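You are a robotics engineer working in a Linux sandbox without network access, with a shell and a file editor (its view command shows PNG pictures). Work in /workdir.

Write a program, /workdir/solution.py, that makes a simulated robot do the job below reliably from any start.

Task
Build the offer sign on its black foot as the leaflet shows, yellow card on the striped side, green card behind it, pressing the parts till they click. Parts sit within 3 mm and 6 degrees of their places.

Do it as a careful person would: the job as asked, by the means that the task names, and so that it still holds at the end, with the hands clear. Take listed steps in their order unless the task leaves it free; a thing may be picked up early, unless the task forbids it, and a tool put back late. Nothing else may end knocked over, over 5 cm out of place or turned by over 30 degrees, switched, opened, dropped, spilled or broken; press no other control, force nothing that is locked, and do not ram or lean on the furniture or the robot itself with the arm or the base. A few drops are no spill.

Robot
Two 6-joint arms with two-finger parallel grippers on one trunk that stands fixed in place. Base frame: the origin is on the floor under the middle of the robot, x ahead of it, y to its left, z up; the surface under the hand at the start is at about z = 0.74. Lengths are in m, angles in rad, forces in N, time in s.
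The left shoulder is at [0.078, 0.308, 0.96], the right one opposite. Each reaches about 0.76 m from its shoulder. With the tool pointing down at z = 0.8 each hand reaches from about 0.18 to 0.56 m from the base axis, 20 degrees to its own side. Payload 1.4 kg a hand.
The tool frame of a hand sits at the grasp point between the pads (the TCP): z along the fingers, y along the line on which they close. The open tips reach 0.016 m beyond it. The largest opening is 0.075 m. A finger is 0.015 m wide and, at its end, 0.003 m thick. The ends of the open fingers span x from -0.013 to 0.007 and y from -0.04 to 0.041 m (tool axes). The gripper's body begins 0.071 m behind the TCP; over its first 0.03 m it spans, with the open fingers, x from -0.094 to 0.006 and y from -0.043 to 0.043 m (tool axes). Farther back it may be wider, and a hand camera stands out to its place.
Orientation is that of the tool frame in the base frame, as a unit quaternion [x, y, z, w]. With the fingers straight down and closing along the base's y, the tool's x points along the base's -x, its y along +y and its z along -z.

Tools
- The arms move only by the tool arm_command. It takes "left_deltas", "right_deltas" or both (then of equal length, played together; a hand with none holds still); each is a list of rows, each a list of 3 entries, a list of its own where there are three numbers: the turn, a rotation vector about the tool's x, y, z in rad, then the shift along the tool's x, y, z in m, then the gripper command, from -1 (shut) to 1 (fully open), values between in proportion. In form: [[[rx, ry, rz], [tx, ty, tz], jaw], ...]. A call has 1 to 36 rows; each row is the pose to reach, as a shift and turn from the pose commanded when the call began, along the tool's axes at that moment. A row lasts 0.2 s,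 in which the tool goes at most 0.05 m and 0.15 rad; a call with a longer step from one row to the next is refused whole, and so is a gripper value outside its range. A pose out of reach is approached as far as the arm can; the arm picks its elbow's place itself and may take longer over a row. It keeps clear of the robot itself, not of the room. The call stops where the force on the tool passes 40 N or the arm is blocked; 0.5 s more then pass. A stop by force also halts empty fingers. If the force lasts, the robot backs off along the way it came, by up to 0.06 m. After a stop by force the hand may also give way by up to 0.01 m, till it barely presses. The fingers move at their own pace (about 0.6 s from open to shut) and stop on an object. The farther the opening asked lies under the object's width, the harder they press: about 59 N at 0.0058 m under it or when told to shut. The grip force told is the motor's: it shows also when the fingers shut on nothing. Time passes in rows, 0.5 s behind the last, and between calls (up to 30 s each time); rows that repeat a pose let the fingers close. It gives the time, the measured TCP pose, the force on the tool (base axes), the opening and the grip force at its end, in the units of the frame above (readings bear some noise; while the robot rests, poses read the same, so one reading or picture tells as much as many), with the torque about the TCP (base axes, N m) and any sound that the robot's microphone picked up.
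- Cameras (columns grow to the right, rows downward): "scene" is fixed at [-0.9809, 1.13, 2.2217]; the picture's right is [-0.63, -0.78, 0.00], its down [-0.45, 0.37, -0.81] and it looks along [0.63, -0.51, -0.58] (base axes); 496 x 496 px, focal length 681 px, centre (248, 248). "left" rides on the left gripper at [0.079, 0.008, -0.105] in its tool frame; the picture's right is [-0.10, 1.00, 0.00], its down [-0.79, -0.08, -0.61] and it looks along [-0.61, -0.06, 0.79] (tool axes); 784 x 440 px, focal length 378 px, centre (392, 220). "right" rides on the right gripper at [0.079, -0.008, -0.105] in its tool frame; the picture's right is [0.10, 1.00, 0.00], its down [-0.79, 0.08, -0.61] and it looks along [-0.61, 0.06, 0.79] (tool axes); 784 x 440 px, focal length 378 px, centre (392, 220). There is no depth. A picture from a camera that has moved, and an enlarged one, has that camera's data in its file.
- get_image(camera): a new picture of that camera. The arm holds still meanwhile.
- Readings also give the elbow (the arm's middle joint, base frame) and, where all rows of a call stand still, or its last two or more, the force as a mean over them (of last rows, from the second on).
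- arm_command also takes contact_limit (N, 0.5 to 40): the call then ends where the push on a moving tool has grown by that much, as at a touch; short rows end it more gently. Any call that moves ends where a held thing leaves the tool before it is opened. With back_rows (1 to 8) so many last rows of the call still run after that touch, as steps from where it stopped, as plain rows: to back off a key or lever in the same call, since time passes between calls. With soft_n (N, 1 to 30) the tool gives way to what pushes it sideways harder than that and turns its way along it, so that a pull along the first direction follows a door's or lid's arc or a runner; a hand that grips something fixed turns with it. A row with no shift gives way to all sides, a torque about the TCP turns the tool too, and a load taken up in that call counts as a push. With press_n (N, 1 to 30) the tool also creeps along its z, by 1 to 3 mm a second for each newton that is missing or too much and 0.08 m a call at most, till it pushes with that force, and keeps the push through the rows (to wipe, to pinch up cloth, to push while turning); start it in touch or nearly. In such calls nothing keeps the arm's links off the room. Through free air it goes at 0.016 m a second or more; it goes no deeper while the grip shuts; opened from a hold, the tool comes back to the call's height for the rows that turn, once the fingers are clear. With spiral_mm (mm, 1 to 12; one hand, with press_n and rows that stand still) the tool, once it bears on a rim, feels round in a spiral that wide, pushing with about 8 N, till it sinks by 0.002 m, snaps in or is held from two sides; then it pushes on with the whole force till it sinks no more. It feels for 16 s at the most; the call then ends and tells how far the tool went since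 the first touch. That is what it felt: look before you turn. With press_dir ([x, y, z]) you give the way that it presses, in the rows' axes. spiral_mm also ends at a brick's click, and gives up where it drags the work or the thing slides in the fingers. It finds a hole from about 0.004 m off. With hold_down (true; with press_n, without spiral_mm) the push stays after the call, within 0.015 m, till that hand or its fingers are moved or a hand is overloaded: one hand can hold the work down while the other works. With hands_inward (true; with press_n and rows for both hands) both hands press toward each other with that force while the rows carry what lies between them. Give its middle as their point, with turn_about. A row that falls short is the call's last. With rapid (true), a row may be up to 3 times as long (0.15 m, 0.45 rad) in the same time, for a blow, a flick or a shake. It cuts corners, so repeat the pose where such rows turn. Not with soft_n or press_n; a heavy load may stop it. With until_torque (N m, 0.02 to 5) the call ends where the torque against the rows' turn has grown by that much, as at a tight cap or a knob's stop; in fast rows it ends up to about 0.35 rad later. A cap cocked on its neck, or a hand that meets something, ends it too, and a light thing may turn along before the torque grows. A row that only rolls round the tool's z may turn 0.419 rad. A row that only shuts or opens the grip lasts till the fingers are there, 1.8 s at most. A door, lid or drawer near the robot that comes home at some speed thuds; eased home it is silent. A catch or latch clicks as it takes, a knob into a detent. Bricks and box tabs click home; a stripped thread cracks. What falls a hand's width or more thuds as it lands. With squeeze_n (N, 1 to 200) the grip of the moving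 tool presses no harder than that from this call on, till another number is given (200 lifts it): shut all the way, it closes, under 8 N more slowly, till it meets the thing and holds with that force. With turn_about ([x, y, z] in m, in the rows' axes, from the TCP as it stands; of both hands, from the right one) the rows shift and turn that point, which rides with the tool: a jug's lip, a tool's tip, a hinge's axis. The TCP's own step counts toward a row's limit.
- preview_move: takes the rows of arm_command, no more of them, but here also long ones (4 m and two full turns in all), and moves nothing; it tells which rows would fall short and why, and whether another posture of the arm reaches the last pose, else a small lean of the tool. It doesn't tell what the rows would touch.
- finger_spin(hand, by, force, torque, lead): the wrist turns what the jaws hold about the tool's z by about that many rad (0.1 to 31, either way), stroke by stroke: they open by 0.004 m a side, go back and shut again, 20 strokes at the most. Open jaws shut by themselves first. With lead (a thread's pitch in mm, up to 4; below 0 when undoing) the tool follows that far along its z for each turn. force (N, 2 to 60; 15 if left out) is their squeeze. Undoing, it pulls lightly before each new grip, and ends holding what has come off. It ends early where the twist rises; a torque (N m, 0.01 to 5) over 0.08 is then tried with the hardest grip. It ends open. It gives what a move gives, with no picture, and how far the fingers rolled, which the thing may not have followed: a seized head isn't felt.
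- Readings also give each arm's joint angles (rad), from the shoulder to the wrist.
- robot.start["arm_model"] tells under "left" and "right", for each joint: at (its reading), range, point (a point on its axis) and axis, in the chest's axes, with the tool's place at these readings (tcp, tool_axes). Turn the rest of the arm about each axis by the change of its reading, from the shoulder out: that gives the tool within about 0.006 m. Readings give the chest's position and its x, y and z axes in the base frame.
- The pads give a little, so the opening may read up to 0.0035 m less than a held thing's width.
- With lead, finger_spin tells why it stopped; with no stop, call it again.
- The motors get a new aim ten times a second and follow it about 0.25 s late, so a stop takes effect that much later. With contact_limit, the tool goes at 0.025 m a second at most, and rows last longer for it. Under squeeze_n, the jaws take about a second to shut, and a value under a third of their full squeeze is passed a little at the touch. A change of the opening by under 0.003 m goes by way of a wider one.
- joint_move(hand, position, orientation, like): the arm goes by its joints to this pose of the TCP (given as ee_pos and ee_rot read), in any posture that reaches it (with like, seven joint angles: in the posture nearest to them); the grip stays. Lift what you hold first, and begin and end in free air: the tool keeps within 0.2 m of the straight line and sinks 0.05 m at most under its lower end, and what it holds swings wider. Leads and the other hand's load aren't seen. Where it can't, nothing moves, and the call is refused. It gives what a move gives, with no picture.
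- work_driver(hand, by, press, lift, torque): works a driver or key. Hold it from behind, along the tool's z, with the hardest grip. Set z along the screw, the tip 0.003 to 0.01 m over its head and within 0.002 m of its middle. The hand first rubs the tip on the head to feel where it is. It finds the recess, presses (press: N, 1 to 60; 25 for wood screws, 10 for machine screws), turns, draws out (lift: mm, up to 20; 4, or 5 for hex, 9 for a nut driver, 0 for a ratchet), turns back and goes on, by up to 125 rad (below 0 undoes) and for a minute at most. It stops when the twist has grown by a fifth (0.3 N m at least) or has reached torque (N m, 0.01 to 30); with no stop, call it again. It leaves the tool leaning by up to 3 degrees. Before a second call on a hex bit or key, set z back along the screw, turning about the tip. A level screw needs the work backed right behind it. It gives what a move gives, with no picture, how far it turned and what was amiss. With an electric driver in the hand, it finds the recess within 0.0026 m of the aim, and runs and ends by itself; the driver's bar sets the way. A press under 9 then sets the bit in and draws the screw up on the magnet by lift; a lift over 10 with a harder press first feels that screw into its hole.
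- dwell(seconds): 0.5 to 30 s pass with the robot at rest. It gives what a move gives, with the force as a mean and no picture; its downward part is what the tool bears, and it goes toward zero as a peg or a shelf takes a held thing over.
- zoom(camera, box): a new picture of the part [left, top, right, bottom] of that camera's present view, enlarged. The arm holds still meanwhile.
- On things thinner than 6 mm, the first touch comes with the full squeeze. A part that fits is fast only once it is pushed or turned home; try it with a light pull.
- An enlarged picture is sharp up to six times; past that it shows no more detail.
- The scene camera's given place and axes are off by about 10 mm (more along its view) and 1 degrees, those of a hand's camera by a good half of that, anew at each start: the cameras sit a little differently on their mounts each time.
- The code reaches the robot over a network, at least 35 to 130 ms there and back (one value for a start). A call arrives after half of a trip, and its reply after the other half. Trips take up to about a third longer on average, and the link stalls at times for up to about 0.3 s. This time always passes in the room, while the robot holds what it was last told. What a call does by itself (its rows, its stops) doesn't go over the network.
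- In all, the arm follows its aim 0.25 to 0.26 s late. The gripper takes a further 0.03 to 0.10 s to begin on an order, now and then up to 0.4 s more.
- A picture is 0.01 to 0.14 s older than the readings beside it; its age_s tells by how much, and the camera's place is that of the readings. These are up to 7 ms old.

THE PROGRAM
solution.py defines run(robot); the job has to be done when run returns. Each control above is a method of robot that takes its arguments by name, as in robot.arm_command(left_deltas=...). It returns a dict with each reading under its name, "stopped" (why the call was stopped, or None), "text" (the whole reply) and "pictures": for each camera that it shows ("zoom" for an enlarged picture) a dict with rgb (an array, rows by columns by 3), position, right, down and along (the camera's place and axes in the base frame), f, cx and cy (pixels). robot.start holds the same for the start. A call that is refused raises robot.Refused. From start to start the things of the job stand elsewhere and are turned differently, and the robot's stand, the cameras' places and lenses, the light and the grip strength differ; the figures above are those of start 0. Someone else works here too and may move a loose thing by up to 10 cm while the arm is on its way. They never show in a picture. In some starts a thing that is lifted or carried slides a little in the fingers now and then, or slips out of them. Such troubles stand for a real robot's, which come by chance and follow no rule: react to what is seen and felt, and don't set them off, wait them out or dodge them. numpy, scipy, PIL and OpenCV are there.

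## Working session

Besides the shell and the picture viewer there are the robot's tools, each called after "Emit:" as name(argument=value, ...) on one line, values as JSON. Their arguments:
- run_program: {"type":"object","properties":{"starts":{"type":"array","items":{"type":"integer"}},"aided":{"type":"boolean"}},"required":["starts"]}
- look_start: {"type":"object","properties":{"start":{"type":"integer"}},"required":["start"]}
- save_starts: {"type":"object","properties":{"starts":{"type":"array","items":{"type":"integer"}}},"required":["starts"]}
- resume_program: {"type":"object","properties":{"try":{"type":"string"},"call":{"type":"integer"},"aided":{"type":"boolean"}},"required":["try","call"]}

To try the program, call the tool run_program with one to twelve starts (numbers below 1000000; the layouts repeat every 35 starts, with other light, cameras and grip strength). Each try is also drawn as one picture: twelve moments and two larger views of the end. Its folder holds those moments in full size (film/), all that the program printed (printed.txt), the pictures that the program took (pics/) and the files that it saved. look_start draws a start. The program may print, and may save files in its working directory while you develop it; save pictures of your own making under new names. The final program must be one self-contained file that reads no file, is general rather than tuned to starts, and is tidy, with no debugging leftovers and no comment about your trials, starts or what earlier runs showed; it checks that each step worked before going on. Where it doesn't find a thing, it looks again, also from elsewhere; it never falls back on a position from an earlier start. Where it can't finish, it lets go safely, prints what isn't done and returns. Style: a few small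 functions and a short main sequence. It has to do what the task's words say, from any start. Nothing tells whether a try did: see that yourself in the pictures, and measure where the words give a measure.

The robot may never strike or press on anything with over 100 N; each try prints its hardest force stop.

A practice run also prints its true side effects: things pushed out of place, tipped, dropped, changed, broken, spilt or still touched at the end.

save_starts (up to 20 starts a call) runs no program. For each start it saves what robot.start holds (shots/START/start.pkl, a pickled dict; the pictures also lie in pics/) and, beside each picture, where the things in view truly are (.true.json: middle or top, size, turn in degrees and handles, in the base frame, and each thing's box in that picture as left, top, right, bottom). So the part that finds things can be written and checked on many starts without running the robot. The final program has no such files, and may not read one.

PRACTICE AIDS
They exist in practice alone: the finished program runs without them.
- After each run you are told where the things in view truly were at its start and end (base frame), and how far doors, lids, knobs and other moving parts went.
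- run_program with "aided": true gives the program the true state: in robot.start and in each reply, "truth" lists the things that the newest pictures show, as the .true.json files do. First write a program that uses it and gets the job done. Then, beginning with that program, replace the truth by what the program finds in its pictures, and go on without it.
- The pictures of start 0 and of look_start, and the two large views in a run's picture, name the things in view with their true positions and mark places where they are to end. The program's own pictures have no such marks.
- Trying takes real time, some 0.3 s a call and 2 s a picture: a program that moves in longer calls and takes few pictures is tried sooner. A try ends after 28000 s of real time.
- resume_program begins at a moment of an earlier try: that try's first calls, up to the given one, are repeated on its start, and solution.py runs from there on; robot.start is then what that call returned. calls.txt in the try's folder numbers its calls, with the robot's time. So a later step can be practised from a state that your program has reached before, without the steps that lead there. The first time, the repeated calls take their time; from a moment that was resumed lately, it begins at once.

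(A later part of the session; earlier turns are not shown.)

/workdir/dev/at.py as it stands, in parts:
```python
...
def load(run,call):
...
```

```bash
cd /workdir && wc -l src/*.py && cat src/f_rig.py
```

```text
   162 src/a_geom.py
   125 src/b_shape.py
   112 src/c_parts.py
   190 src/d_see.py
   128 src/e_world.py
   193 src/f_rig.py
   224 src/g_find.py
   332 src/h_plan.py
   471 src/i_job.py
  1937 total
# ---------------------------------------------------------------- arms and cameras

OPEN = 0.075
FOOT_WEIGHT = 8.5
GOOD_FIT = 0.52
STRETCHED = 0.75
HOME = {side: solve_arm(side, pointing((0.25, s * 0.44, 1.03), -s * 45 * DEG, 15 * DEG)) for side, s in zip(SIDES, (1, -1))}


def tool_reading(reply, side):
    return pose(reply[side + '_ee_pos'], Rotation.from_quat(reply[side + '_ee_rot']).as_rotvec())


def merit(fits):
    return np.average([fit.score for fit in fits], weights=[fit.share + 0.01 for fit in fits])


class Rig:
    """The robot's arms and hand cameras, and what they have found out."""

    def __init__(self, robot):
        self.robot, self.world, self.snaps, self.catches = robot, World(), 0, 0
        self.room = [(TABLE_TOP, np.eye(4)), (TRUNK, np.eye(4))]
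        self.note(robot.start)
        self.aim, self.jaw = dict(self.world.joints), dict.fromkeys(SIDES, OPEN)
        self.axial = dict.fromkeys(SIDES, False)
        self.lens, self.views, self.tried, self.holding, self.last_seen = {}, [], [], None, {}
        for side in SIDES:
            data = robot.start['pictures'][side]
            self.lens[side] = Picture(side, data)
            self.world.put(side + ' camera', side, inv(tool_reading(robot.start, side)) @ camera_pose(data), spread(4, 4, 7, 0.6, 0.6, 0.6))
            self.world.put('fingers', side, np.eye(4), spread(0.2, 0.2, 0.2, 0.1, 0.1, 0.1))
            self.measure([self.lens[side]], 'fingers')
        self.world.forget('fingers')

    def note(self, reply):
        for side in SIDES:
            self.world.read(side, solve_arm(side, tool_reading(reply, side)), reply[side + '_gripper_width'])
        return self.listen(reply)

    def listen(self, reply):
        """Counts the snaps, and the catches that are shut: one snaps as it takes and pops as it lets go."""
        snaps, pops = (sum(map(reply['text'].count, sounds)) for sounds in (('snap', 'click'), ('pop',)))
        self.snaps += snaps
        self.catches += snaps - pops
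        return reply

    def drive(self, side, path, pace=0.04, hold=0):
        """Plays a path of commanded joint angles, at most pace a row. A stretched arm gets more time to come to rest."""
        rows = []
        for a, b in zip([self.aim[side]] + path, path):
            poses = [links(side, q)[-1] for q in np.linspace(a, b, 9)]
            length, angle = 8 * np.max([gap(*pair) for pair in zip(poses, poses[1:])], 0)
            rows += list(np.linspace(a, b, int(1.05 * max(length / pace, angle / 0.13)) + 2)[1:])
        rows += rows[-1:] * (hold + 5 * (rows[-1][2] < STRETCHED))
        for k in range(0, len(rows), 36):
            back, jaw = inv(links(side, self.aim[side])[-1]), float(2 * self.jaw[side] / OPEN - 1)
            twists = [to_twist(back @ links(side, q)[-1]).tolist() for q in rows[k:k + 36]]
            self.world.stir(side, rows[k:k + 36])
            reply = self.note(self.robot.arm_command(**{side + '_deltas': [[x[3:], x[:3], jaw] for x in twists]}))
            self.aim[side] = rows[k:k + 36][-1]
            if reply['stopped'] or 'out of reach' in reply['text']:
                if 'left the tool' in reply['text'] and self.held(side):
                    self.lose(self.held(side))
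                self.aim_anew(reply)
                raise Trouble(f'the {side} arm was stopped: {reply["stopped"] or "out of reach"}')

    def aim_anew(self, reply):
        """A stop changes both commanded poses by an unknown amount, so they are set again, to where the hands are."""
        for side in SIDES:
            self.aim[side] = self.bearing(side, self.world.joints[side])
            T = links(side, self.aim[side])[-1]
            with contextlib.suppress(self.robot.Refused):
                self.note(self.robot.joint_move(hand=side, position=T[:3, 3].tolist(), orientation=Rotation.from_matrix(T[:3, :3]).as_quat().tolist(),
                                                like=reply[side + '_joint angles']))

    def pushing(self, side, q, force, point=None):
        """The command under which the soft arm stays at q while its tool pushes upward with this force."""
        frames = links(side, q)
        return q + joint_torques(frames, force * UP, frames[-1, :3, 3] if point is None else point) / STIFFNESS

    def bearing(self, side, q):
        """The command under which the arm stays at q with its load."""
        return self.pushing(side, q, FOOT_WEIGHT) if self.held(side) == 'foot' else q

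    def joints_for(self, side, T):
        q = self.world.joints_for(side, T).clip(JOINT_LOW, JOINT_HIGH)
        if gap(self.world.true_links(side, q)[-1], T)[0] > 0.008:
            raise Trouble(f'the {side} arm cannot reach there')
        return self.bearing(side, q)

    def glide(self, side, goal, pace=0.015):
        """Moves the tool along a straight line."""
        start = self.world.where(side)
        step = to_twist(inv(start) @ goal)
        shares = np.linspace(0, 1, int(norm(step[:3]) / 0.03) + 2)[1:]
        self.drive(side, [self.joints_for(side, start @ from_twist(step * s)) for s in shares], pace, hold=1)

    def settle(self, name, goal, within):
        """Corrects the command until the hand, or the part in it, is at the goal in spite of the joints' friction."""
        world, side = self.world, self.world.carrier(name)
        for k in range(9):
            now = world.where(name)
            q = world.joints_for(side, goal @ inv(now) @ world.where(side))
            miss = now[:3, 3] - goal[:3, 3]
            log('    settle', (miss / MM).round(2), round(gap(now, goal)[1] / DEG, 2))  #D
            if max(norm(miss * (1, 1, 0.35)), 0.06 * gap(now, goal)[1]) < within * (1 + k / 8):
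                break
            if gap(links(side, self.aim[side])[3], links(side, self.bearing(side, world.joints[side]))[3])[0] > 0.012:
                raise Trouble(f'the {side} arm is up against something')
            self.drive(side, [(self.aim[side] + 0.7 * (q - world.joints[side])).clip(JOINT_LOW, JOINT_HIGH)], 0.01)

    def grip(self, side, width):
        if width != self.jaw[side]:
            self.jaw[side] = width
            self.drive(side, [self.aim[side]], hold=3)

    def held(self, side):
        return next((name for name in PARTS if self.world.base.get(name) == side), None)

    def lose(self, name):
        self.last_seen.update({thing: T for thing, T in self.world.scene().items() if name in self.world.stack(thing)})
        self.world.forget(name)

    def obstacles(self):
        """The room, and the sign and the block at their last known places while they are being looked for."""
        lost = [root for root in ('foot', 'block') if root not in self.world.base]
        return self.room + placed({name: T for name, T in self.last_seen.items() if self.world.stack(name)[0] in lost})

    def travel(self, side, goal, pace=0.04):
        """Goes to these joint angles along a path that keeps clear of all that is known."""
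        if abs(goal - self.world.joints[side]).max() > 0.02:
            if not (path := find_path(self, side, goal)):
                raise Trouble(f'no free way for the {side} arm')
            self.drive(side, [self.bearing(side, q) for q in path], pace, hold=3)

    def shoot(self, side, points=None):
        """A picture from that hand, enlarged round these points if there are any."""
        lens = self.lens[side]
        at = np.array([(0, 0), lens.size]) if points is None else lens.pixels(apply(inv(self.world.where(side + ' camera')), points)).clip(0, lens.size)
        half = lens.size / 2 * np.clip(((np.ptp(at, axis=0) + 14) / lens.size).max(), 1 / 6, 1)
        middle = ((at.min(0) + at.max(0)) / 2).clip(half, lens.size - half)
        if half[0] < 0.42 * lens.size[0]:
            data = self.listen(self.robot.zoom(camera=side, box=[round(v) for v in np.r_[middle - half, middle + half]]))['pictures']['zoom']
        else:
            data = self.listen(self.robot.get_image(camera=side))['pictures'][side]
        return Picture(side, data)

    def screens(self, side, name):
        """What may hide the thing from that hand's camera, in the camera's frame and with a margin."""
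        if name == 'fingers':
            return []
        world = self.world
        groups = ((placed(world.scene(name)), 0.0), (world.arm(side)[:3] + world.arm(OTHER[side]) + self.room[1:2], 1.2 * MM))
        back = inv(world.where(side + ' camera'))
        return [([(shape, back @ T) for shape, T in bodies], grow) for bodies, grow in groups]

    def fit(self, picture, name):
        T, doubt, _ = self.world.between(picture.side + ' camera', name)
        return locate(picture, SHAPES[name], T, doubt, self.screens(picture.side, name))

    def absorb(self, pictures, name):
        """Fits a thing to each picture in turn and learns from the fits that are good."""
        fits = []
        for picture in pictures:
            if fit := self.fit(picture, name):
                show(self, picture, name, fit)  #D
                fit.good = fit.quality > GOOD_FIT and fit.surprise < 35
                fits.append(fit)
                if fit.good:
                    self.world.learn(picture.side + ' camera', name, fit)
        return fits

    def measure(self, pictures, name, slack=None):
        """True if the pictures show the thing, False if they do not, None if it would be out of their view.

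        With slack it may have shifted by about that much.
        """
        state, before = vars(self.world), copy.deepcopy(vars(self.world))
        fits = self.absorb(pictures, name)
        if slack is not None and any(fit.share > 0.3 and (fit.quality < GOOD_FIT + 0.08 or fit.surprise > 22) for fit in fits):
            unshifted = dict(state)
            state.update(before)
            self.world.loosen(name, slack)
            wide = self.absorb([fit.outline.picture for fit in sorted(fits, key=lambda fit: -fit.share)], name)
            if any(fit.share > 0.3 and fit.quality > GOOD_FIT + 0.08 for fit in wide) and merit(wide) > merit(fits) + 0.06:
                log('  shifted', name)  #D
                fits = wide
            else:
                state.update(unshifted)
        return any(fit.good for fit in fits) if fits else None
```

```bash
cd /workdir && cat dev/aimgap.py && cat dev/build.py && ls; ls runs 2>/dev/null | tail -5
```

```text
"""aimgap.py run side: commanded minus read pose, from the recorded calls alone"""
import sys,pickle,numpy as np
from scipy.spatial.transform import Rotation as Ro
np.set_printoptions(precision=1,suppress=True,linewidth=200)
def P(p,R):
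    T=np.eye(4);T[:3,:3]=R.as_matrix();T[:3,3]=p;return T
def gaps(run,side):
    s,c=pickle.load(open(f'/workdir/runs/{run}/calls.pkl','rb'))
    rd=lambda r:P(r[side+'_ee_pos'],Ro.from_quat(r[side+'_ee_rot']))
    A=rd(s)
    for k,(n,a,r) in enumerate(c):
        if n=='joint_move' and a['hand']==side:A=P(a['position'],Ro.from_quat(a['orientation']))
        elif n=='arm_command' and side+'_deltas' in a:
            t,x,_=a[side+'_deltas'][-1];A=A@P(x,Ro.from_rotvec(t))
        else:continue
        T=rd(r);yield k+1,n,len(a.get(side+'_deltas',[])),T[:3,3],(A[:3,3]-T[:3,3])*1e3,Ro.from_matrix(A[:3,:3]@T[:3,:3].T).as_rotvec(degrees=True),r
if __name__=='__main__':
    for k,n,m,p,d,w,r in gaps(*sys.argv[1:3]):
        if m>7 or m==0:print(k,n[:5],m,(p*100).round().astype(int),d,w,r['stopped'] or '')
import glob,sys
s=''.join(open(f).read() for f in sorted(glob.glob('/workdir/src/[a-y]_*.py')))
if 'final' in sys.argv: s=''.join(l for l in s.splitlines(True) if not l.rstrip().endswith('#D'))
else: s+=open('/workdir/dev/tail.py').read()
open('/workdir/solution.py','w').write(s);compile(s,'s','exec');print(s.count('\n'),'lines')
dev
pics
runs
shots
solution.py
src
start0
054_start83
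054_start91
054_start94
054_start96
054_start99
```

```bash
cd /workdir && cat src/i_job.py
```

```text
# ---------------------------------------------------------------- looking

IN_HAND = spread(1.5, 0.3, 1.5, 0.5, 2, 0.5)
SLIDE = spread(6, 0.5, 6, 1, 10, 1)
PUSHED = spread(15, 15, 0.3, 0.1, 0.1, 10)
SEATED = spread(0.5, 0.5, 1, 0.8, 0.8, 1.5)
ASKEW = spread(1.5, 1.5, 5, 3, 3, 4)
ATTEMPTS = 7


def corners(world, names, margin=0.008):
    points = np.vstack([apply(world.where(name), SHAPES[name].corners) for name in names])
    return np.vstack([points + margin * UP, points - margin * UP])


def check_way_up(rig, pictures, name):
    """A part that has fallen may have been taken up the wrong way round, which only its peg shows."""
    world, flip, evidence = rig.world, pose(REVERSIBLE[name] * UP, (np.pi, 0, 0)), 0.0
    for picture in pictures:
        T, doubt, _ = world.between(picture.side + ' camera', name)
        for sign, guess in ((-1, T), (1, T @ flip)):
            fit = Fit(picture, SHAPES[name], rig.screens(picture.side, name), guess, doubt, guess, (1.0,))
            evidence += sign * (fit.quality - 0.4) * fit.outline.count
    log('  way up', name, round(evidence, 1))  #D
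    if evidence > 8:
        world.put(name, world.base[name], world.local[name] @ flip, IN_HAND)
        raise Trouble(f'the {name} is held upside down')


def look(rig, sides, names, framed=None):
    """Measures these things, each after what it rests on, in one picture from each of these hands."""
    world, seen = rig.world, {}
    pictures = [rig.shoot(side, corners(world, framed or names)) for side in sides]
    for name in [thing for name in names for thing in world.stack(name)]:
        if name not in seen:
            base = world.base[name]
            seen[name] = rig.measure(pictures, name, SLIDE if base in SIDES else PUSHED if base is None else ASKEW)
            if base in SIDES and name in REVERSIBLE and name in rig.last_seen:
                check_way_up(rig, pictures, name)
    return seen


def survey(rig):
    world = rig.world
    for name, (place, doubt) in ON_BLOCK.items():
        world.put(name, 'block', pose(place), doubt)
    find(rig, list(BEACONS))
    look(rig, SIDES, list(ON_BLOCK), list(ON_BLOCK) + ['block'])
    rig.room.append((LEAFLET, pose((corners(world, world.scene())[:, 0].max() + 0.02, 0, 0))))


# ---------------------------------------------------------------- taking and moving

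def empty_first(rig):
    return sorted(SIDES, key=lambda side: bool(rig.held(side)))


def go_home(rig):
    for side in empty_first(rig):
        rig.travel(side, HOME[side])


def withdrawn(rig, side, tool, distance):
    """The tool pose drawn back by this distance, as far as the arm reaches: upward, or along the fingers if it came that way."""
    way = -tool[:3, 2] if rig.axial[side] else UP
    while distance > 0.01 and room(rig.world.joints_for(side, pose(distance * way) @ tool)) < 0.02:
        distance -= 0.005
    return pose(distance * way) @ tool


def withdraw(rig, side, distance, pace):
    rig.glide(side, withdrawn(rig, side, rig.world.where(side), distance), pace)


def approach(rig, grasp, stop):
    """Brings the open hand to the part, looking at it on the way, till it is this far short of the grip."""
    world, side, name = rig.world, grasp.side, grasp.name
    planned = world.where(name)
    rig.grip(side, min(OPEN, grasp.width + JAW_ROOM))
    rig.travel(side, world.joints_for(side, withdrawn(rig, side, planned @ grasp.grip, WAY_IN)))
    for distance in (0.022, stop, stop):
        seen = any(any(look(rig, [eye], [name], world.stack(name)[-2:]).values()) for eye in (side, OTHER[side]))
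        moved, turned = gap(planned, world.where(name))
        if not seen or moved > 0.015 or turned > 12 * DEG:
            raise Trouble(f'the {name} is not where it was')
        tool = withdrawn(rig, side, world.where(name) @ grasp.grip, distance)
        if gap(world.where(side), tool)[0] > 4 * MM:
            rig.glide(side, tool, 0.008)
        rig.settle(side, tool, 0.8 * MM if distance == stop else 2 * MM)


def close_on(rig, grasp):
    """Takes hold of a part; for one that lies flat the fingertips go right down onto the table."""
    world, side, name = rig.world, grasp.side, grasp.name
    if grasp.cost == np.inf:
        raise Trouble(f'no way to take hold of the {name}')
    log('STEP', name, round(grasp.cost, 1), grasp.side, grasp.grip[:3, 3], round(np.arctan2(-grasp.grip[2, 0], -grasp.grip[2, 2]) / DEG))  #D
    rig.tried.append(grasp)
    rig.axial[side], flat = grasp.axial, apply(world.where(name), SHAPES[name].corners)[:, 2].max() < TABLE + 0.008
    if not world.carrier(name):
        rig.travel(OTHER[side], HOME[OTHER[side]])
    approach(rig, grasp, 0.004 * flat)
    if flat:
        rig.glide(side, drawn_back(world.where(name) @ grasp.grip, -0.006), 0.002)
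    rig.grip(side, 0.0)
    log('gripped', name, world.width[side])  #D
    if not -0.004 < world.width[side] - grasp.width < min(0.002, 0.3 * grasp.width):
        raise Trouble(f'the fingers missed the {name}')
    world.put(name, side, inv(grasp.turn @ grasp.grip), IN_HAND * (1 + grasp.axial))
    rig.holding = grasp._replace(grip=grasp.turn @ grasp.grip)


def take(rig, grasp, lift):
    close_on(rig, grasp)
    withdraw(rig, grasp.side, lift, 0.008)
    look(rig, SIDES, [grasp.name])


def let_go(rig, side):
    rig.drive(side, [rig.world.joints[side]], hold=1)
    rig.grip(side, min(OPEN, rig.world.width[side] + 0.016))
    withdraw(rig, side, 0.045, 0.01)


def hand_over(rig, name):
    """Passes the part to the other hand in mid-air."""
    world, giver = rig.world, rig.world.carrier(name)
    cost, place, grasp = plan_meeting(rig, rig.holding._replace(grip=inv(world.local[name])), seat_of(world, name))
    if cost == np.inf:
        raise Trouble(f'no way to hand the {name} over')
    log('NOTE meeting', round(cost, 1), place[:3, 3])  #D
    rig.travel(grasp.side, HOME[grasp.side])
    rig.travel(giver, world.joints_for(giver, place @ inv(world.local[name])), 0.03)
    look(rig, [giver], [name])
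    close_on(rig, grasp)
    rig.axial[giver] = True
    let_go(rig, giver)
    look(rig, SIDES, [name])
    rig.travel(giver, HOME[giver])


def drag(rig, name, side, stroke):
    """Drags a part that cannot be gripped where it lies, pressing lightly on it with the shut fingertips, and shakes them free."""
    world, planned = rig.world, rig.world.where(name)
    go_home(rig)
    rig.grip(side, 0.0)
    rig.travel(side, world.joints_for(side, raised(stroke[0], 0.03)))
    look(rig, [side], [name])
    shift = world.where(name)[:3, 3] - planned[:3, 3]
    if norm(shift) < 0.015:
        stroke = pose(shift) @ stroke
        rig.glide(side, raised(stroke[0], 0.006), 0.005)
        rig.settle(side, raised(stroke[0], 0.006), 2 * MM)
        rig.drive(side, [rig.pushing(side, rig.joints_for(side, tool), -5) for tool in stroke], 0.005)
        rig.glide(side, raised(stroke[-1], 0.002), 0.004)
        for width in (0.005, 0.0) * 2:
            rig.grip(side, width)
        rig.glide(side, raised(stroke[-1], 0.04), 0.01)
    rig.travel(side, HOME[side])
    rig.grip(side, OPEN)
    find(rig, [name])


def put_down(rig, name, goal):
    """Sets the held part on the table."""
    world, side = rig.world, rig.world.carrier(name)
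    rig.travel(side, world.joints_for(side, raised(goal, 0.02) @ inv(world.local[name])), 0.02)
    look(rig, [side], [name])
    tool = goal @ inv(world.local[name])
    rig.glide(side, raised(tool, 0.004), 0.008)
    rig.settle(side, raised(tool, 0.004), 1.5 * MM)
    rig.glide(side, raised(tool, -0.004), 0.002)
    world.put(name, None, goal, 3 * ON_TABLE)
    let_go(rig, side)
    if not look(rig, [side], [name])[name]:
        raise Trouble(f'the {name} does not stand where it was put')


def set_aside(rig, name):
    """Lays the held part on the nearest free bit of table, upright if its grip allows."""
    world, side, grip = rig.world, rig.world.carrier(name), inv(rig.world.local[name])
    tool = grip if grip[2, 2] < -0.75 else DOWN
    lowest = min(apply(tool @ inv(grip), SHAPES[name].corners)[:, 2].min(), tool[2, 3] - 0.018)
    spots, costs = free_spots(rig, world.scene(), name)
    tools = spots @ raised(tool, 0.002 - lowest)
    costs = costs + strain(world, side, tools) + 10 * norm(tools[:, :2, 3] - world.where(side)[:2, 3])
    tool = next((tool for tool in tools[np.argsort(costs)] if crowding_cost(rig, side, tool, OPEN, placed(world.scene(name))) < 2), None)
    if tool is None:
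        raise Trouble(f'no room to lay the {name} down')
    rig.axial[side] = False
    rig.travel(side, world.joints_for(side, raised(tool, 0.02)), 0.02)
    rig.glide(side, tool, 0.004)
    rig.lose(name)
    let_go(rig, side)


# ---------------------------------------------------------------- setting a part

def seat_of(world, name, height=0.0):
    return world.where(PARTS[name].mate) @ raised(PARTS[name].seat, height)


def offset(world, name):
    """The part's twist away from its seat."""
    return to_twist(inv(seat_of(world, name)) @ world.where(name))


def over_seat(world, name, height):
    """The tool pose that holds the part at this height over its seat."""
    return seat_of(world, name, height) @ inv(world.local[name])


def watch(rig, name):
    """Both cameras measure the part and its mate."""
    mate = PARTS[name].mate
    seen = look(rig, SIDES, [mate, name])
    log('  off', name, (offset(rig.world, name) / spread(1, 1, 1, 1, 1, 1)).round(2),  #D
        (np.sqrt(np.diag(rig.world.between(PARTS[name].mate, name)[1])) / spread(1, 1, 1, 1, 1, 1)).round(2))  #D
    for thing in (mate, name):
        if not seen[thing]:
            raise Trouble(f'the {thing} is not seen where it should be')


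def post_watcher(rig, name, across):
    """Posts the free hand's camera where it sees the part and its mate, across that hand's present line of sight."""
    world, side = rig.world, OTHER[rig.world.carrier(name)]
    points = np.vstack([apply(world.where(thing), SHAPES[thing].dots[::3]) for thing in (name, PARTS[name].mate)])
    points = points[abs(points[:, 2] - world.where(name)[2, 3] + 0.007) < 0.04]
    rig.grip(side, OPEN)
    rig.travel(side, plan_watch(rig, side, points, world.where(across + ' camera')[:3, 3] - points.mean(0)))
    world.loosen(name, 0.5 * IN_HAND)
    watch(rig, name)


def bring(rig, name):
    """Holds the part over its place."""
    world, part, side = rig.world, PARTS[name], rig.world.carrier(name)
    rig.axial[side] = False
    rig.travel(side, world.joints_for(side, over_seat(world, name, part.clear + 0.014)), 0.03)
    post_watcher(rig, name, side)
    rig.glide(side, over_seat(world, name, part.clear + 0.008), 0.005)
    rig.settle(name, seat_of(world, name, part.clear + 0.008), 1.5 * MM)


def sink(rig, name, heights, trim, pace):
    """Aims the held part at these heights over its seat, with a trim for the joints; gives the height that it gets to."""
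    world, side = rig.world, rig.world.carrier(name)
    rig.drive(side, [rig.joints_for(side, over_seat(world, name, height)) + trim for height in heights], pace, hold=1)
    log('  sink' if len(heights) == 1 else '    swoop', round(heights[-1] / MM, 1), (offset(world, name) / spread(1, 1, 1, 1, 1, 1)).round(2), np.round(LAST[side + '_contact_force'], 1), (trim / DEG).round(2))  #D
    return offset(world, name)[2]


def line_up(rig, name, trim, aside):
    """Lowers the part to just over the opening, trimming the command until both cameras see it arrive there.

    It always comes from above, so that the joints' friction is the same as on its way in.
    """
    world, part, side = rig.world, PARTS[name], rig.world.carrier(name)
    hover = part.entry + 0.0025

    def miss():
        off = offset(world, name) - np.r_[aside, hover, 0, 0, 0]
        return max(norm(off[:2]) + part.span * abs(off[5]), 0.3 * abs(off[2]), 0.04 * norm(off[3:5]))
    for k in range(14):
        sink(rig, name, (hover + 0.008, hover), trim, 0.002)
        if miss() < part.play * (1.2 + k / 8) or k % 5 == 4:
            watch(rig, name)
            if miss() < part.play * (1 + k / 8):
                break
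        goal = seat_of(world, name, hover) @ pose((*aside, 0)) @ inv(world.local[name])
        trim = trim + 0.6 * (world.joints_for(side, goal) - world.joints[side])
    return trim


def enter(rig, name):
    """Lowers the part lightly into the opening; where it lands on the rim, it looks from elsewhere and tries again, more and more widely."""
    part, trim = PARTS[name], np.zeros(6)
    for k in range(12):
        trim = line_up(rig, name, trim, 0.1 * MM * k * np.array([np.cos(2.4 * k), np.sin(2.4 * k)]))
        if sink(rig, name, [part.entry - 0.006], trim, 0.7 * MM) < part.entry - 0.0028:
            return trim
        rig.world.loosen(name, 0.15 * IN_HAND)
        if k % 3 == 1:
            sink(rig, name, [part.entry + 0.01], trim, 0.003)
            post_watcher(rig, name, OTHER[rig.world.carrier(name)])
    raise Trouble(f'the {name} would not go in')


def slide_down(rig, name, trim):
    """Lowers the part the rest of the way; the soft arm may trail its command as long as the part keeps going."""
    part = PARTS[name]
    for height in np.linspace(part.entry - 0.007, part.short, int((part.entry - part.short) / 0.009) + 1)[1:]:
        before, after = offset(rig.world, name)[2], sink(rig, name, [height], trim, 0.003)
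        if after > height + (0.02 if after < before - 0.003 else 0.011):
            raise Trouble(f'the {name} jams')


def press_home(rig, name, catches):
    """Pushes the held part down, harder and harder till it snaps, or lightly if it has no catch; then lets go. True if it snapped."""
    world, side, part, heard = rig.world, rig.world.carrier(name), PARTS[name], rig.snaps
    q = rig.joints_for(side, over_seat(world, name, part.short))
    for force in (5, 9, 13) if part.snaps else () if part.short else (4,):
        rig.drive(side, [rig.pushing(side, q, -force, world.where(name)[:3, 3])], 0.003, hold=2)
        log('  press', force, (offset(world, name) / spread(1, 1, 1, 1, 1, 1)).round(2), LAST[side + '_mean force'], rig.catches)  #D
        if rig.snaps > heard or rig.catches >= catches:
            break
    rig.drive(side, [world.joints[side]], 0.006)
    world.put(name, part.mate, part.seat, SEATED)
    let_go(rig, side)
    watch(rig, name)
    log('SET', name, rig.catches)  #D
    return rig.snaps > heard


def is_seated(world, name, high=0.002):
    off = offset(world, name)
    return not world.carrier(name) and norm(off[:2]) < 0.0025 and abs(off[2]) < high and norm(off[3:]) < 5 * DEG


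# ---------------------------------------------------------------- the job

def best_grasp(rig, name):
    seat = seat_of(rig.world, name)
    grasp = plan_grasp(rig, rig.world.scene(), name, seat)
    return grasp if grasp.cost < 30 else min(grasp, plan_pinch(rig, name, seat), key=lambda grasp: grasp.cost)


def make_handy(rig, name):
    """Sets a part that lies awkwardly down elsewhere, or drags it there; true if it did."""
    upright = abs(rig.world.where(name)[2, 2]) > 0.8
    if upright and name in BEACONS and (move := plan_shift(rig, name, seat_of(rig.world, name))):
        take(rig, move, 0.03)
        put_down(rig, name, move.goal)
    elif (name in SQUAT or not upright) and (plan := plan_drag(rig, name)):
        drag(rig, name, *plan)
    else:
        return False
    return True


def can_set(rig, name):
    """Whether the part, as it now sits in the fingers, can be brought over its seat and into it."""
    world, part = rig.world, PARTS[name]
    reach = [room(world.joints_for(rig.holding.side, over_seat(world, name, height))) for height in (part.short, part.clear + 0.014)]
    return rig.holding.goal is not None and min(reach) > 0


def fetch(rig, name):
    """Gets the part into a grip in which it can be set, by way of the table or the other hand if it lies awkwardly."""
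    world, part = rig.world, PARTS[name]
    if not world.carrier(name):
        grasp = best_grasp(rig, name)
        if grasp.cost > 22 and make_handy(rig, name):
            grasp = best_grasp(rig, name)
        take(rig, grasp, max(0.03, part.clear + 0.015 - offset(world, name)[2]) if world.base[name] == part.mate else 0.03)
    for _ in range(4):
        if can_set(rig, name):
            return
        hand_over(rig, name)
    raise Trouble(f'no grip in which to set the {name}')


def back_off(rig):
    """Draws both hands away from things, as far as they can go; a hand that still holds a part keeps it."""
    world = rig.world
    for side in empty_first(rig):
        if rig.held(side) and world.width[side] < 0.15 * rig.holding.width:
            rig.lose(rig.held(side))
        name = rig.held(side)
        if not name and not rig.jaw[side]:
            rig.grip(side, min(OPEN, world.width[side] + 0.016))
        with contextlib.suppress(Trouble):
            if name in STEPS and 'foot' in world.base and norm(offset(world, name)[:2]) < 0.01:
                withdraw(rig, side, max(0.02, PARTS[name].clear + 0.02 - offset(world, name)[2]), 0.006)
            elif clearance(world.arm(side), placed(world.scene(name))) < 0.02:
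                withdraw(rig, side, 0.045, 0.006)


def recover(rig, name):
    """Backs off and finds the foot and the part anew; a part that is not seen in the hand is given up and looked for."""
    world = rig.world
    back_off(rig)
    if world.carrier(name):
        world.loosen(name, SLIDE)
        if not look(rig, SIDES, [name])[name]:
            go_home(rig)
            set_aside(rig, name)
    roots = dict.fromkeys(world.stack(thing)[0] for thing in ('foot', name))
    find(rig, [root for root in roots if not world.carrier(root)])
    if not world.carrier(name) and not look(rig, SIDES, [name])[name]:
        find(rig, [name])
    go_home(rig)


def persist(rig, step, name):
    """Does a step; after a mishap it recovers and tries again."""
    for attempt in range(ATTEMPTS):
        try:
            if attempt:
                recover(rig, name)
            return step(rig, name)
        except (Trouble, rig.robot.Refused) as trouble:
            log('TROUBLE', name, trouble)  #D
            if attempt == ATTEMPTS - 1:
                raise


def draw_near(rig, name):
    """Drags a part out while neither hand could grip it where it stands, even with the earlier parts gone."""
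    for _ in range(3):
        picks = grip_costs(rig, rig.world.scene('foot', *STEPS[:STEPS.index(name)]), name)
        if min(costs.min() for costs in picks.values()) < np.inf or not (plan := plan_drag(rig, name)):
            return
        drag(rig, name, *plan)


def place_foot(rig, name):
    """Moves the foot to where both arms can work on it, unless it stands well."""
    if not rig.world.carrier(name) and (move := plan_foot(rig)):
        take(rig, move, 0.02)
    if rig.world.carrier(name):
        put_down(rig, name, rig.holding.goal)


def add_part(rig, name):
    """Sets a part; then it, and any below it, is pressed again while it stands proud or a catch is open."""
    world, catches = rig.world, sum(PARTS[step].snaps for step in STEPS[:STEPS.index(name) + 1])
    below, snapped = world.stack(PARTS[name].mate)[:0:-1], False
    if not is_seated(world, name, high=0.006):
        fetch(rig, name)
        bring(rig, name)
        slide_down(rig, name, enter(rig, name))
        snapped = press_home(rig, name, catches)
    for thing in below + [name] if snapped else [name] + below:
        if not is_seated(world, thing, high=0.006):
            raise Trouble(f'the {thing} is not in its place')
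        if not is_seated(world, thing) or PARTS[thing].snaps and rig.catches < catches:
            close_on(rig, plan_regrasp(rig, thing))
            press_home(rig, thing, catches)
    if not is_seated(world, name) or rig.catches < catches:
        raise Trouble(f'the {name} is not home')
    if world.base[name] is None:
        world.put(name, PARTS[name].mate, PARTS[name].seat, SEATED)


def stand_down(rig):
    """Lays down what is still held and takes both hands out of the way."""
    for side in empty_first(rig):
        try:
            back_off(rig)
            if rig.held(side):
                set_aside(rig, rig.held(side))
            rig.travel(side, HOME[side])
        except (Trouble, rig.robot.Refused) as trouble:
            print(f'The {side} hand stays where it is: {trouble}.')


def run(robot):
    rig, to_do = Rig(robot), list(STEPS)
    try:
        survey(rig)
        for name in SQUAT:
            persist(rig, draw_near, name)
        persist(rig, place_foot, 'foot')
        while to_do:
            persist(rig, add_part, to_do[0])
            del to_do[0]
        print('The sign is built.')
    except (Trouble, robot.Refused) as trouble:
        print(f'Not set: {", ".join(to_do)} ({trouble}).')
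    stand_down(rig)
```

```bash
cd /workdir && python3 - <<'E'
import pickle,numpy as np
np.set_printoptions(precision=3,suppress=True,linewidth=200)
s,c=pickle.load(open('runs/054_start120/calls.pkl','rb'))
for k in range(238,247):
    n,a,r=c[k]
    print(k+1,n,{x:(len(v) if isinstance(v,list) else v) for x,v in a.items()}, r['left_joint angles'])
n,a,r=c[243]
print(r['text'])
print(np.array([x[0]+x[1] for x in a['left_deltas']]))
E
```

```text
Traceback (most recent call last):
  File "<stdin>", line 6, in <module>
KeyError: 'left_joint angles'
```

```bash
cd /workdir && python3 - <<'E'
import pickle,numpy as np
np.set_printoptions(precision=3,suppress=True,linewidth=200)
s,c=pickle.load(open('runs/054_start120/calls.pkl','rb'))
for k in range(238,247):
    n,a,r=c[k]
    print(k+1,n,{x:(len(v) if isinstance(v,list) else v) for x,v in a.items()}, r.get('left_joint angles'))
n,a,r=c[243]
print(r['text'])
print(np.array([x[0]+x[1] for x in a['left_deltas']]))
E
python3 dev/aimgap.py 054_start120 left | sed -n 1,60p; cat src/a_geom.py
```

```text
239 zoom {'camera': 'right', 'box': 4} None
240 arm_command {'left_deltas': 13} [0.641, -0.03, 0.0, 1.595, 1.391, 1.66, 0.454]
241 get_image {'camera': 'left'} None
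242 arm_command {'right_deltas': 13} [0.641, -0.03, 0.0, 1.593, 1.391, 1.66, 0.454]
243 arm_command {'left_deltas': 4} [0.637, -0.028, 0.0, 1.595, 1.389, 1.658, 0.452]
244 arm_command {'left_deltas': 16} [-0.401, 0.506, 0.0, 2.438, 0.286, 0.454, -0.204]
245 zoom {'camera': 'left', 'box': 4} None
246 arm_command {'left_deltas': 7} [-0.281, 0.548, 0.0, 2.519, -0.112, 0.457, 0.073]
247 arm_command {'left_deltas': 1} [-0.291, 0.557, 0.0, 2.524, -0.12, 0.442, 0.068]
time_s: 454.7
left_ee_pos: [0.2997, 0.2435, 0.8119]
left_ee_rot: [-0.106, 0.841, -0.516, 0.122]
left_contact_force: [0.1, 0.8, 1.0]
left_mean force: [-0.21, -0.18, 0.69]
left_ft_torque: [0.02, 0.06, 0.0]
left_gripper_width: 0.0244
left_grasp_force: 0.1
left_joint angles: [-0.401, 0.506, 0.0, 2.438, 0.286, 0.454, -0.204]
left_elbow: [0.1956, 0.3596, 1.1896]
right_ee_pos: [0.2516, -0.4415, 1.0296]
right_ee_rot: [-0.378, 0.917, 0.047, 0.12]
right_contact_force: [-0.1, -0.3, 0.4]
right_mean force: [0.4, -0.06, 0.25]
right_ft_torque: [-0.01, -0.02, 0.0]
right_gripper_width: 0.016
right_grasp_force: 0.1
right_joint angles: [-0.635, -0.122, 0.0, 1.719, 1.499, 1.316, -1.412]
right_elbow: [0.0514, -0.295, 1.2223]
left joints allow a turn about the tool's z of: [1.92, -2.443]
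chest position: [0.0001, 0.0002, 0.96]
chest axes: [[1.0, 0.0, 0.0], [0.0, 1.0, 0.0], [0.0, 0.0, 1.0]]
[[ 0.064  0.056 -0.028 -0.008  0.003  0.028]
 [ 0.134  0.103 -0.058 -0.014  0.008  0.056]
 [ 0.211  0.139 -0.091 -0.018  0.016  0.082]
 [ 0.293  0.163 -0.127 -0.02   0.025  0.107]
 [ 0.378  0.175 -0.164 -0.02   0.035  0.13 ]
 [ 0.467  0.174 -0.203 -0.018  0.046  0.151]
 [ 0.556  0.161 -0.244 -0.013  0.057  0.17 ]
 [ 0.646  0.134 -0.286 -0.008  0.068  0.186]
 [ 0.734  0.093 -0.328 -0.     0.078  0.2  ]
 [ 0.819  0.039 -0.371  0.009  0.088  0.211]
 [ 0.9   -0.028 -0.414  0.018  0.096  0.219]
 [ 0.975 -0.108 -0.457  0.028  0.103  0.225]
 [ 1.044 -0.201 -0.499  0.038  0.109  0.227]
 [ 1.044 -0.201 -0.499  0.038  0.109  0.227]
 [ 1.044 -0.201 -0.499  0.038  0.109  0.227]
 [ 1.044 -0.201 -0.499  0.038  0.109  0.227]]
9 arm_c 13 [ 27  14 104] [ 0.8 -1.2  2.7] [-0.2 -0.2  0. ] 
19 arm_c 11 [38 -5 86] [ 0.6 -0.6 -2.5] [ 0.3 -0.3 -0.2] 
33 arm_c 13 [46  5 85] [ 1.2  0.3 -1.5] [ 0.1 -0.2  0.1] 
38 arm_c 8 [46  5 84] [ 0.5 -0.1 -2. ] [0.1 0.1 0.1] 
41 arm_c 15 [46  5 83] [-0.1  0.8 -3.3] [-0.   0.2  0.3] 
44 arm_c 10 [46  5 82] [-10.7   6.9 -16.4] [ 1.5  2.9 -0.1] 
53 arm_c 21 [29  7 82] [-0.8 -0.4 -2.7] [ 0.   0.4 -0.4] 
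64 arm_c 25 [34  6 92] [122.  -13.6 -37.1] [-1.7 -5.5 67.5] stopped in row 12 (left hand): the held thing left the tool; the commanded pose is now the measured one
65 joint 0 [34  6 92] [-0.1 -0.1  0.1] [-0.1  0.1 -0.1] 
72 arm_c 8 [ 27  14 104] [2.3 1.2 1.6] [-0.2 -0.2  0.4] 
76 arm_c 13 [ 25  44 103] [-1.2 -2.7  1.1] [-0.3 -0.1  0.1] 
79 arm_c 19 [30  5 82] [-0.4  0.2 -2.4] [0.5 0.  0.1] 
90 arm_c 16 [ 31  17 106] [-0.2  0.2  0. ] [-0.4 -0.2 -0. ] 
106 arm_c 15 [ 25  44 103] [-0.5  0.8  0.6] [ 0.   0.3 -0.1] 
109 arm_c 13 [44 18 94] [ 2.1  2.3 -1.1] [-0.2  0.1 -0. ] 
161 arm_c 10 [47 21 85] [ 1.  -0.  -1.2] [ 0.1  0.4 -0. ] 
172 arm_c 26 [46  5 89] [ 2.3 -0.1 -0.7] [ 0.2 -0.2  0. ] 
179 arm_c 9 [47  5 88] [ 0.6 -1.7  1.1] [-0.2 -0.4 -0.1] 
180 arm_c 11 [47  5 88] [-0.4 -0.6 -1.3] [-0.  -0.3 -0.1] 
183 arm_c 15 [47  5 87] [ 0.5 -1.1 -0.4] [-0.1 -0.3 -0.1] 
185 arm_c 11 [47  5 86] [-12.    5.4 -18. ] [ 1.7  3.3 -0.2] 
192 arm_c 23 [ 25  44 103] [-1.  -0.7  1.1] [-0.2 -0.2  0.1] 
218 arm_c 13 [ 27  14 104] [ 2.6 -1.2 -0.6] [ 0.3 -0.2  0.1] 
222 arm_c 13 [ 25  44 103] [-1.1 -0.1 -0.4] [-0.5 -0.1 -0.2] 
225 arm_c 19 [37 19 81] [ 0.3  1.1 -1.9] [0.2 0.2 0. ] 
228 arm_c 26 [33 10 77] [-0.5 -2.4  0.3] [-0.7  0.4 -0.1] 
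235 arm_c 19 [ 25  44 103] [0.1 0.8 1.3] [ 0.1 -0.4  0.1] 
240 arm_c 13 [ 27  14 104] [ 2.4  0.6 -0.4] [ 0.1 -0.4  0.2] 
244 arm_c 16 [30 24 81] [-0.8  1.9 -2. ] [-1.7 -1.4  1.2] 
260 arm_c 36 [ 36   8 115] [-5.6  8.9  3.6] [-1.3 -1.2  0.9] 
281 arm_c 24 [ 26  43 104] [-10.3   6.7  -7. ] [-1.1 -0.8  1.1] 
284 arm_c 11 [ 40  21 103] [-4.1  7.4 -0.5] [-1.4 -0.8  1. ] 
309 arm_c 11 [ 26  43 104] [-8.7  6.  -7.1] [-0.9 -0.8  1. ] 
329 arm_c 13 [ 41  16 102] [-5.   7.6  0.9] [-1.3 -0.5  0.7] 
354 arm_c 20 [ 33 -17  82] [5.  4.1 4.4] [-1.  -0.9  1. ] 
372 arm_c 25 [46  4 96] [-0.5  8.8  9.6] [-1.5 -1.4  1.2] 
385 arm_c 10 [ 28  13 104] [-5.6  7.9  0.8] [-1.6 -0.8  0.8] 
388 arm_c 13 [ 26  43 103] [-9.   5.9 -4.8] [-1.4 -0.8  1.1] 
389 arm_c 28 [46  4 96] [1.4 8.4 9. ] [-1.2 -1.7  1.1] 
401 arm_c 10 [ 27  13 104] [-4.7  7.2  4.3] [-1.2 -0.9  0.7] 
404 arm_c 13 [ 26  44 104] [-9.   3.7 -5.7] [-1.7 -1.1  0.9] 
405 arm_c 28 [46  4 97] [-0.2  7.9  7.9] [-1.3 -1.3  1.1] 
417 arm_c 10 [ 27  13 104] [-4.9  7.5  1.6] [-1.4 -0.8  0.6] 
420 arm_c 13 [ 26  44 103] [-9.3  4.4 -4. ] [-1.1 -0.8  0.9] 
421 arm_c 28 [46  4 96] [-0.7  8.  10.2] [-1.6 -1.7  1. ] 
433 arm_c 10 [ 27  14 104] [-4.8  4.9 -1.3] [-1.2 -0.8  0.7] 
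436 arm_c 13 [ 26  43 104] [-8.5  6.5 -5.7] [-1.3 -1.1  0.7] 
437 arm_c 28 [46  4 96] [-0.8  8.2 10.5] [-1.3 -1.4  1.2] 
449 arm_c 10 [ 28  13 104] [-5.9  6.6  2.6] [-1.2 -0.8  0.8] 
452 arm_c 13 [ 26  44 104] [-9.6  4.3 -5.4] [-1.1 -1.   1.3] 
453 arm_c 28 [46  4 96] [-1.   8.6  9.7] [-1.2 -1.6  0.9] 
465 arm_c 10 [ 27  13 104] [-2.5  6.4  0.8] [-1.2 -0.9  0.8] 
468 arm_c 13 [ 26  44 103] [-10.9   5.   -3. ] [-1.4 -0.9  1. ] 
469 arm_c 28 [46  4 96] [-0.6  8.4  9.9] [-1.1 -1.4  1. ] 
476 arm_c 15 [ 48   2 101] [-12.8  18.    7.8] [1.3 1.9 1.1] 
477 joint 0 [ 48   1 101] [-5.9  4.3 -0.9] [ 1.   1.1 -0.2] 
479 arm_c 21 [ 38 -10  79] [-1.5 -0.1 -2.9] [-0.1  0.1 -0.2] 
484 arm_c 31 [ 25  44 103] [0.8 0.6 0.1] [-0.2 -0.4  0.2] 
"""Builds the offer sign: stem, arrow, frame, green card, yellow card, top rail and star on the foot.

Every part has a small solid model whose edges are fitted to the hand cameras' pictures. One Kalman
filter holds the parts' poses and the arms' reading errors. One hand sets a part, the other watches.
"""
import collections
import contextlib
import copy
import functools
import itertools

import cv2
import numpy as np
from scipy.spatial import ConvexHull
from scipy.spatial.transform import Rotation

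MM, DEG = 1e-3, np.pi / 180
TABLE = 0.74
SIDES = ('left', 'right')
OTHER = {'left': 'right', 'right': 'left'}
UP = np.array([0.0, 0.0, 1.0])


class Trouble(Exception):
    """A step did not work."""


# ---------------------------------------------------------------- poses

def norm(v):
    return np.linalg.norm(v, axis=-1)


def unit(v):
    return v / (norm(v)[..., None] + 1e-12)


def pose(shift=(0, 0, 0), turn=(0, 0, 0)):
    T = np.eye(4)
    T[:3, :3] = cv2.Rodrigues(np.array(turn, float))[0]
    T[:3, 3] = shift
    return T


def from_twist(x):
    return pose(x[:3], x[3:])


def to_twist(T):
    R = T[:3, :3]
    w = np.array([R[2, 1] - R[1, 2], R[0, 2] - R[2, 0], R[1, 0] - R[0, 1]]) / 2
    sine, cosine = norm(w), (np.trace(R) - 1) / 2
    if cosine < -0.9:
        return np.r_[T[:3, 3], Rotation.from_matrix(R).as_rotvec()]
    return np.r_[T[:3, 3], w * (np.arctan2(sine, cosine) / sine if sine > 1e-9 else 1.0)]


def inv(T):
    out = np.eye(4)
    out[:3, :3] = T[:3, :3].T
    out[:3, 3] = -T[:3, :3].T @ T[:3, 3]
    return out


def adjoint(T):
    """Turns a small twist in the frame T into the same motion in the frame that T is given in."""
    (x, y, z), A = T[:3, 3], np.zeros((6, 6))
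    A[:3, :3] = A[3:, 3:] = T[:3, :3]
    A[:3, 3:] = np.array([[0, -z, y], [z, 0, -x], [-y, x, 0]]) @ T[:3, :3]
    return A


def apply(T, points):
    return np.asarray(points) @ T[:3, :3].T + T[:3, 3]


def yawed(angle, shift=(0, 0, 0)):
    return pose(shift, (0, 0, angle))


def raised(T, height):
    return pose((0, 0, height)) @ T


def drawn_back(T, distance):
    return T @ pose((0, 0, -distance))


def gap(A, B):
    """Distance and angle between two poses."""
    x = to_twist(inv(A) @ B)
    return norm(x[:3]), norm(x[3:])


def spread(*values):
    """Standard deviations of a twist, given in mm and degrees."""
    return np.array(values) * np.repeat([MM, DEG], 3)


# ---------------------------------------------------------------- arm kinematics

SHOULDER = {'left': np.array([0.06, 0.3, 0.96]), 'right': np.array([0.06, -0.3, 0.96])}
SHOULDER_OUT, UPPER_ARM, WRIST_DROP = 0.02, 0.264, 0.074
FOREARM, FOREARM_SKEW = np.hypot(0.245, 0.06), np.arctan2(0.06, 0.245)
WRIST_TO_TCP = np.array([0.044, 0.0, 0.1663])
JOINT_LOW, JOINT_HIGH = np.array([-2.0, -1.3, 0.4, -1.535, -1.535, -2.059]), np.array([2.0, 2.0, 3.0, 1.535, 1.535, 2.059])
STIFFNESS = np.array([80.0, 80.0, 80.0, 10.0, 10.0, 10.0])
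LINK_MASSES = ((1, (0, 0, 0.13), 1.3), (2, (0, 0, 0.125), 1.0), (2, (0, 0, 0.25), 0.45), (3, (0, 0, -0.07), 0.45), (5, (0, 0, -0.056), 0.8))
DOWN = pose(turn=(0, np.pi, 0))


def pointing(place, yaw, tilt):
    """A tool pose whose fingers lean forward from straight down."""
    return yawed(yaw, place) @ pose(turn=(0, -tilt, 0)) @ DOWN


def solve_arm(side, T):
    """The joint angles for one or many tool poses; out of reach, the elbow's lies beyond its limit."""
    x, y, z = np.moveaxis(T[..., :3, 3] - T[..., :3, :3] @ WRIST_TO_TCP - SHOULDER[side], -1, 0)
    swing, R = np.arctan2(y, x), np.moveaxis(T[..., :3, :3] * (-1, 1, -1), (-2, -1), (0, 1))
    out, across = np.cos(swing) * R[0] + np.sin(swing) * R[1], np.cos(swing) * R[1] - np.sin(swing) * R[0]
    pitch, lean, roll = np.arctan2(out[2], R[2, 2]), -np.arcsin(np.clip(across[2], -1, 1)), np.arctan2(across[0], across[1])
    r, z = np.hypot(x, y) + WRIST_DROP * np.sin(pitch) - SHOULDER_OUT, z + WRIST_DROP * np.cos(pitch)
    a, b, d = UPPER_ARM, FOREARM, np.hypot(r, z)
    lift = np.arctan2(r, z) - np.arccos(np.clip((a * a + d * d - b * b) / (2 * a * d), -1, 1))
    bend = np.arccos(np.clip((d * d - a * a - b * b) / (2 * a * b), -1, 1)) + FOREARM_SKEW
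    return np.stack([swing, lift, bend, pitch + np.pi - lift - bend, lean, roll], -1)


def room(q):
    """How far the joints are from their nearest limit, and the wrist from the first joint's axis."""
    lift, bend, pitch = np.moveaxis(np.cumsum(q[..., 1:4], -1), -1, 0)
    out = SHOULDER_OUT + UPPER_ARM * np.sin(lift) + FOREARM * np.sin(bend - FOREARM_SKEW) + WRIST_DROP * np.sin(pitch)
    return np.minimum(np.minimum(q - JOINT_LOW, JOINT_HIGH - q).min(-1), 10 * (out - 0.07))


def links(side, q):
    """The frames of the six links, each at its joint, and the tool's."""
    steps = (pose(SHOULDER[side], (0, 0, q[0])), pose((SHOULDER_OUT, 0, 0), (0, q[1], 0)),
             pose((0, 0, UPPER_ARM), (0, q[2] - FOREARM_SKEW, 0)), pose((0, 0, FOREARM), (0, q[3] + FOREARM_SKEW - np.pi, 0)),
             pose((0, 0, -WRIST_DROP), (q[4], 0, 0)), yawed(q[5]), DOWN @ pose(WRIST_TO_TCP))
    return np.array(list(itertools.accumulate(steps, np.matmul)))


def joint_twists(frames):
    """In columns, the motion that each joint gives, in the base frame."""
    axes = frames[np.arange(6), :3, (2, 1, 1, 1, 0, 2)]
    return np.c_[np.cross(frames[:6, :3, 3], axes), axes].T


def joint_torques(frames, force, point):
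    return np.r_[force, np.cross(point, force)] @ joint_twists(frames)


def gravity_torques(frames):
    moments = np.zeros((6, 6))
    for link, point, mass in LINK_MASSES:
        x, y, _ = apply(frames[link], point)
        moments[:, :link + 1] += 9.8 * mass * np.array([[0, 0, -1, -y, x, 0]]).T
    return (moments * joint_twists(frames)).sum(0)
```

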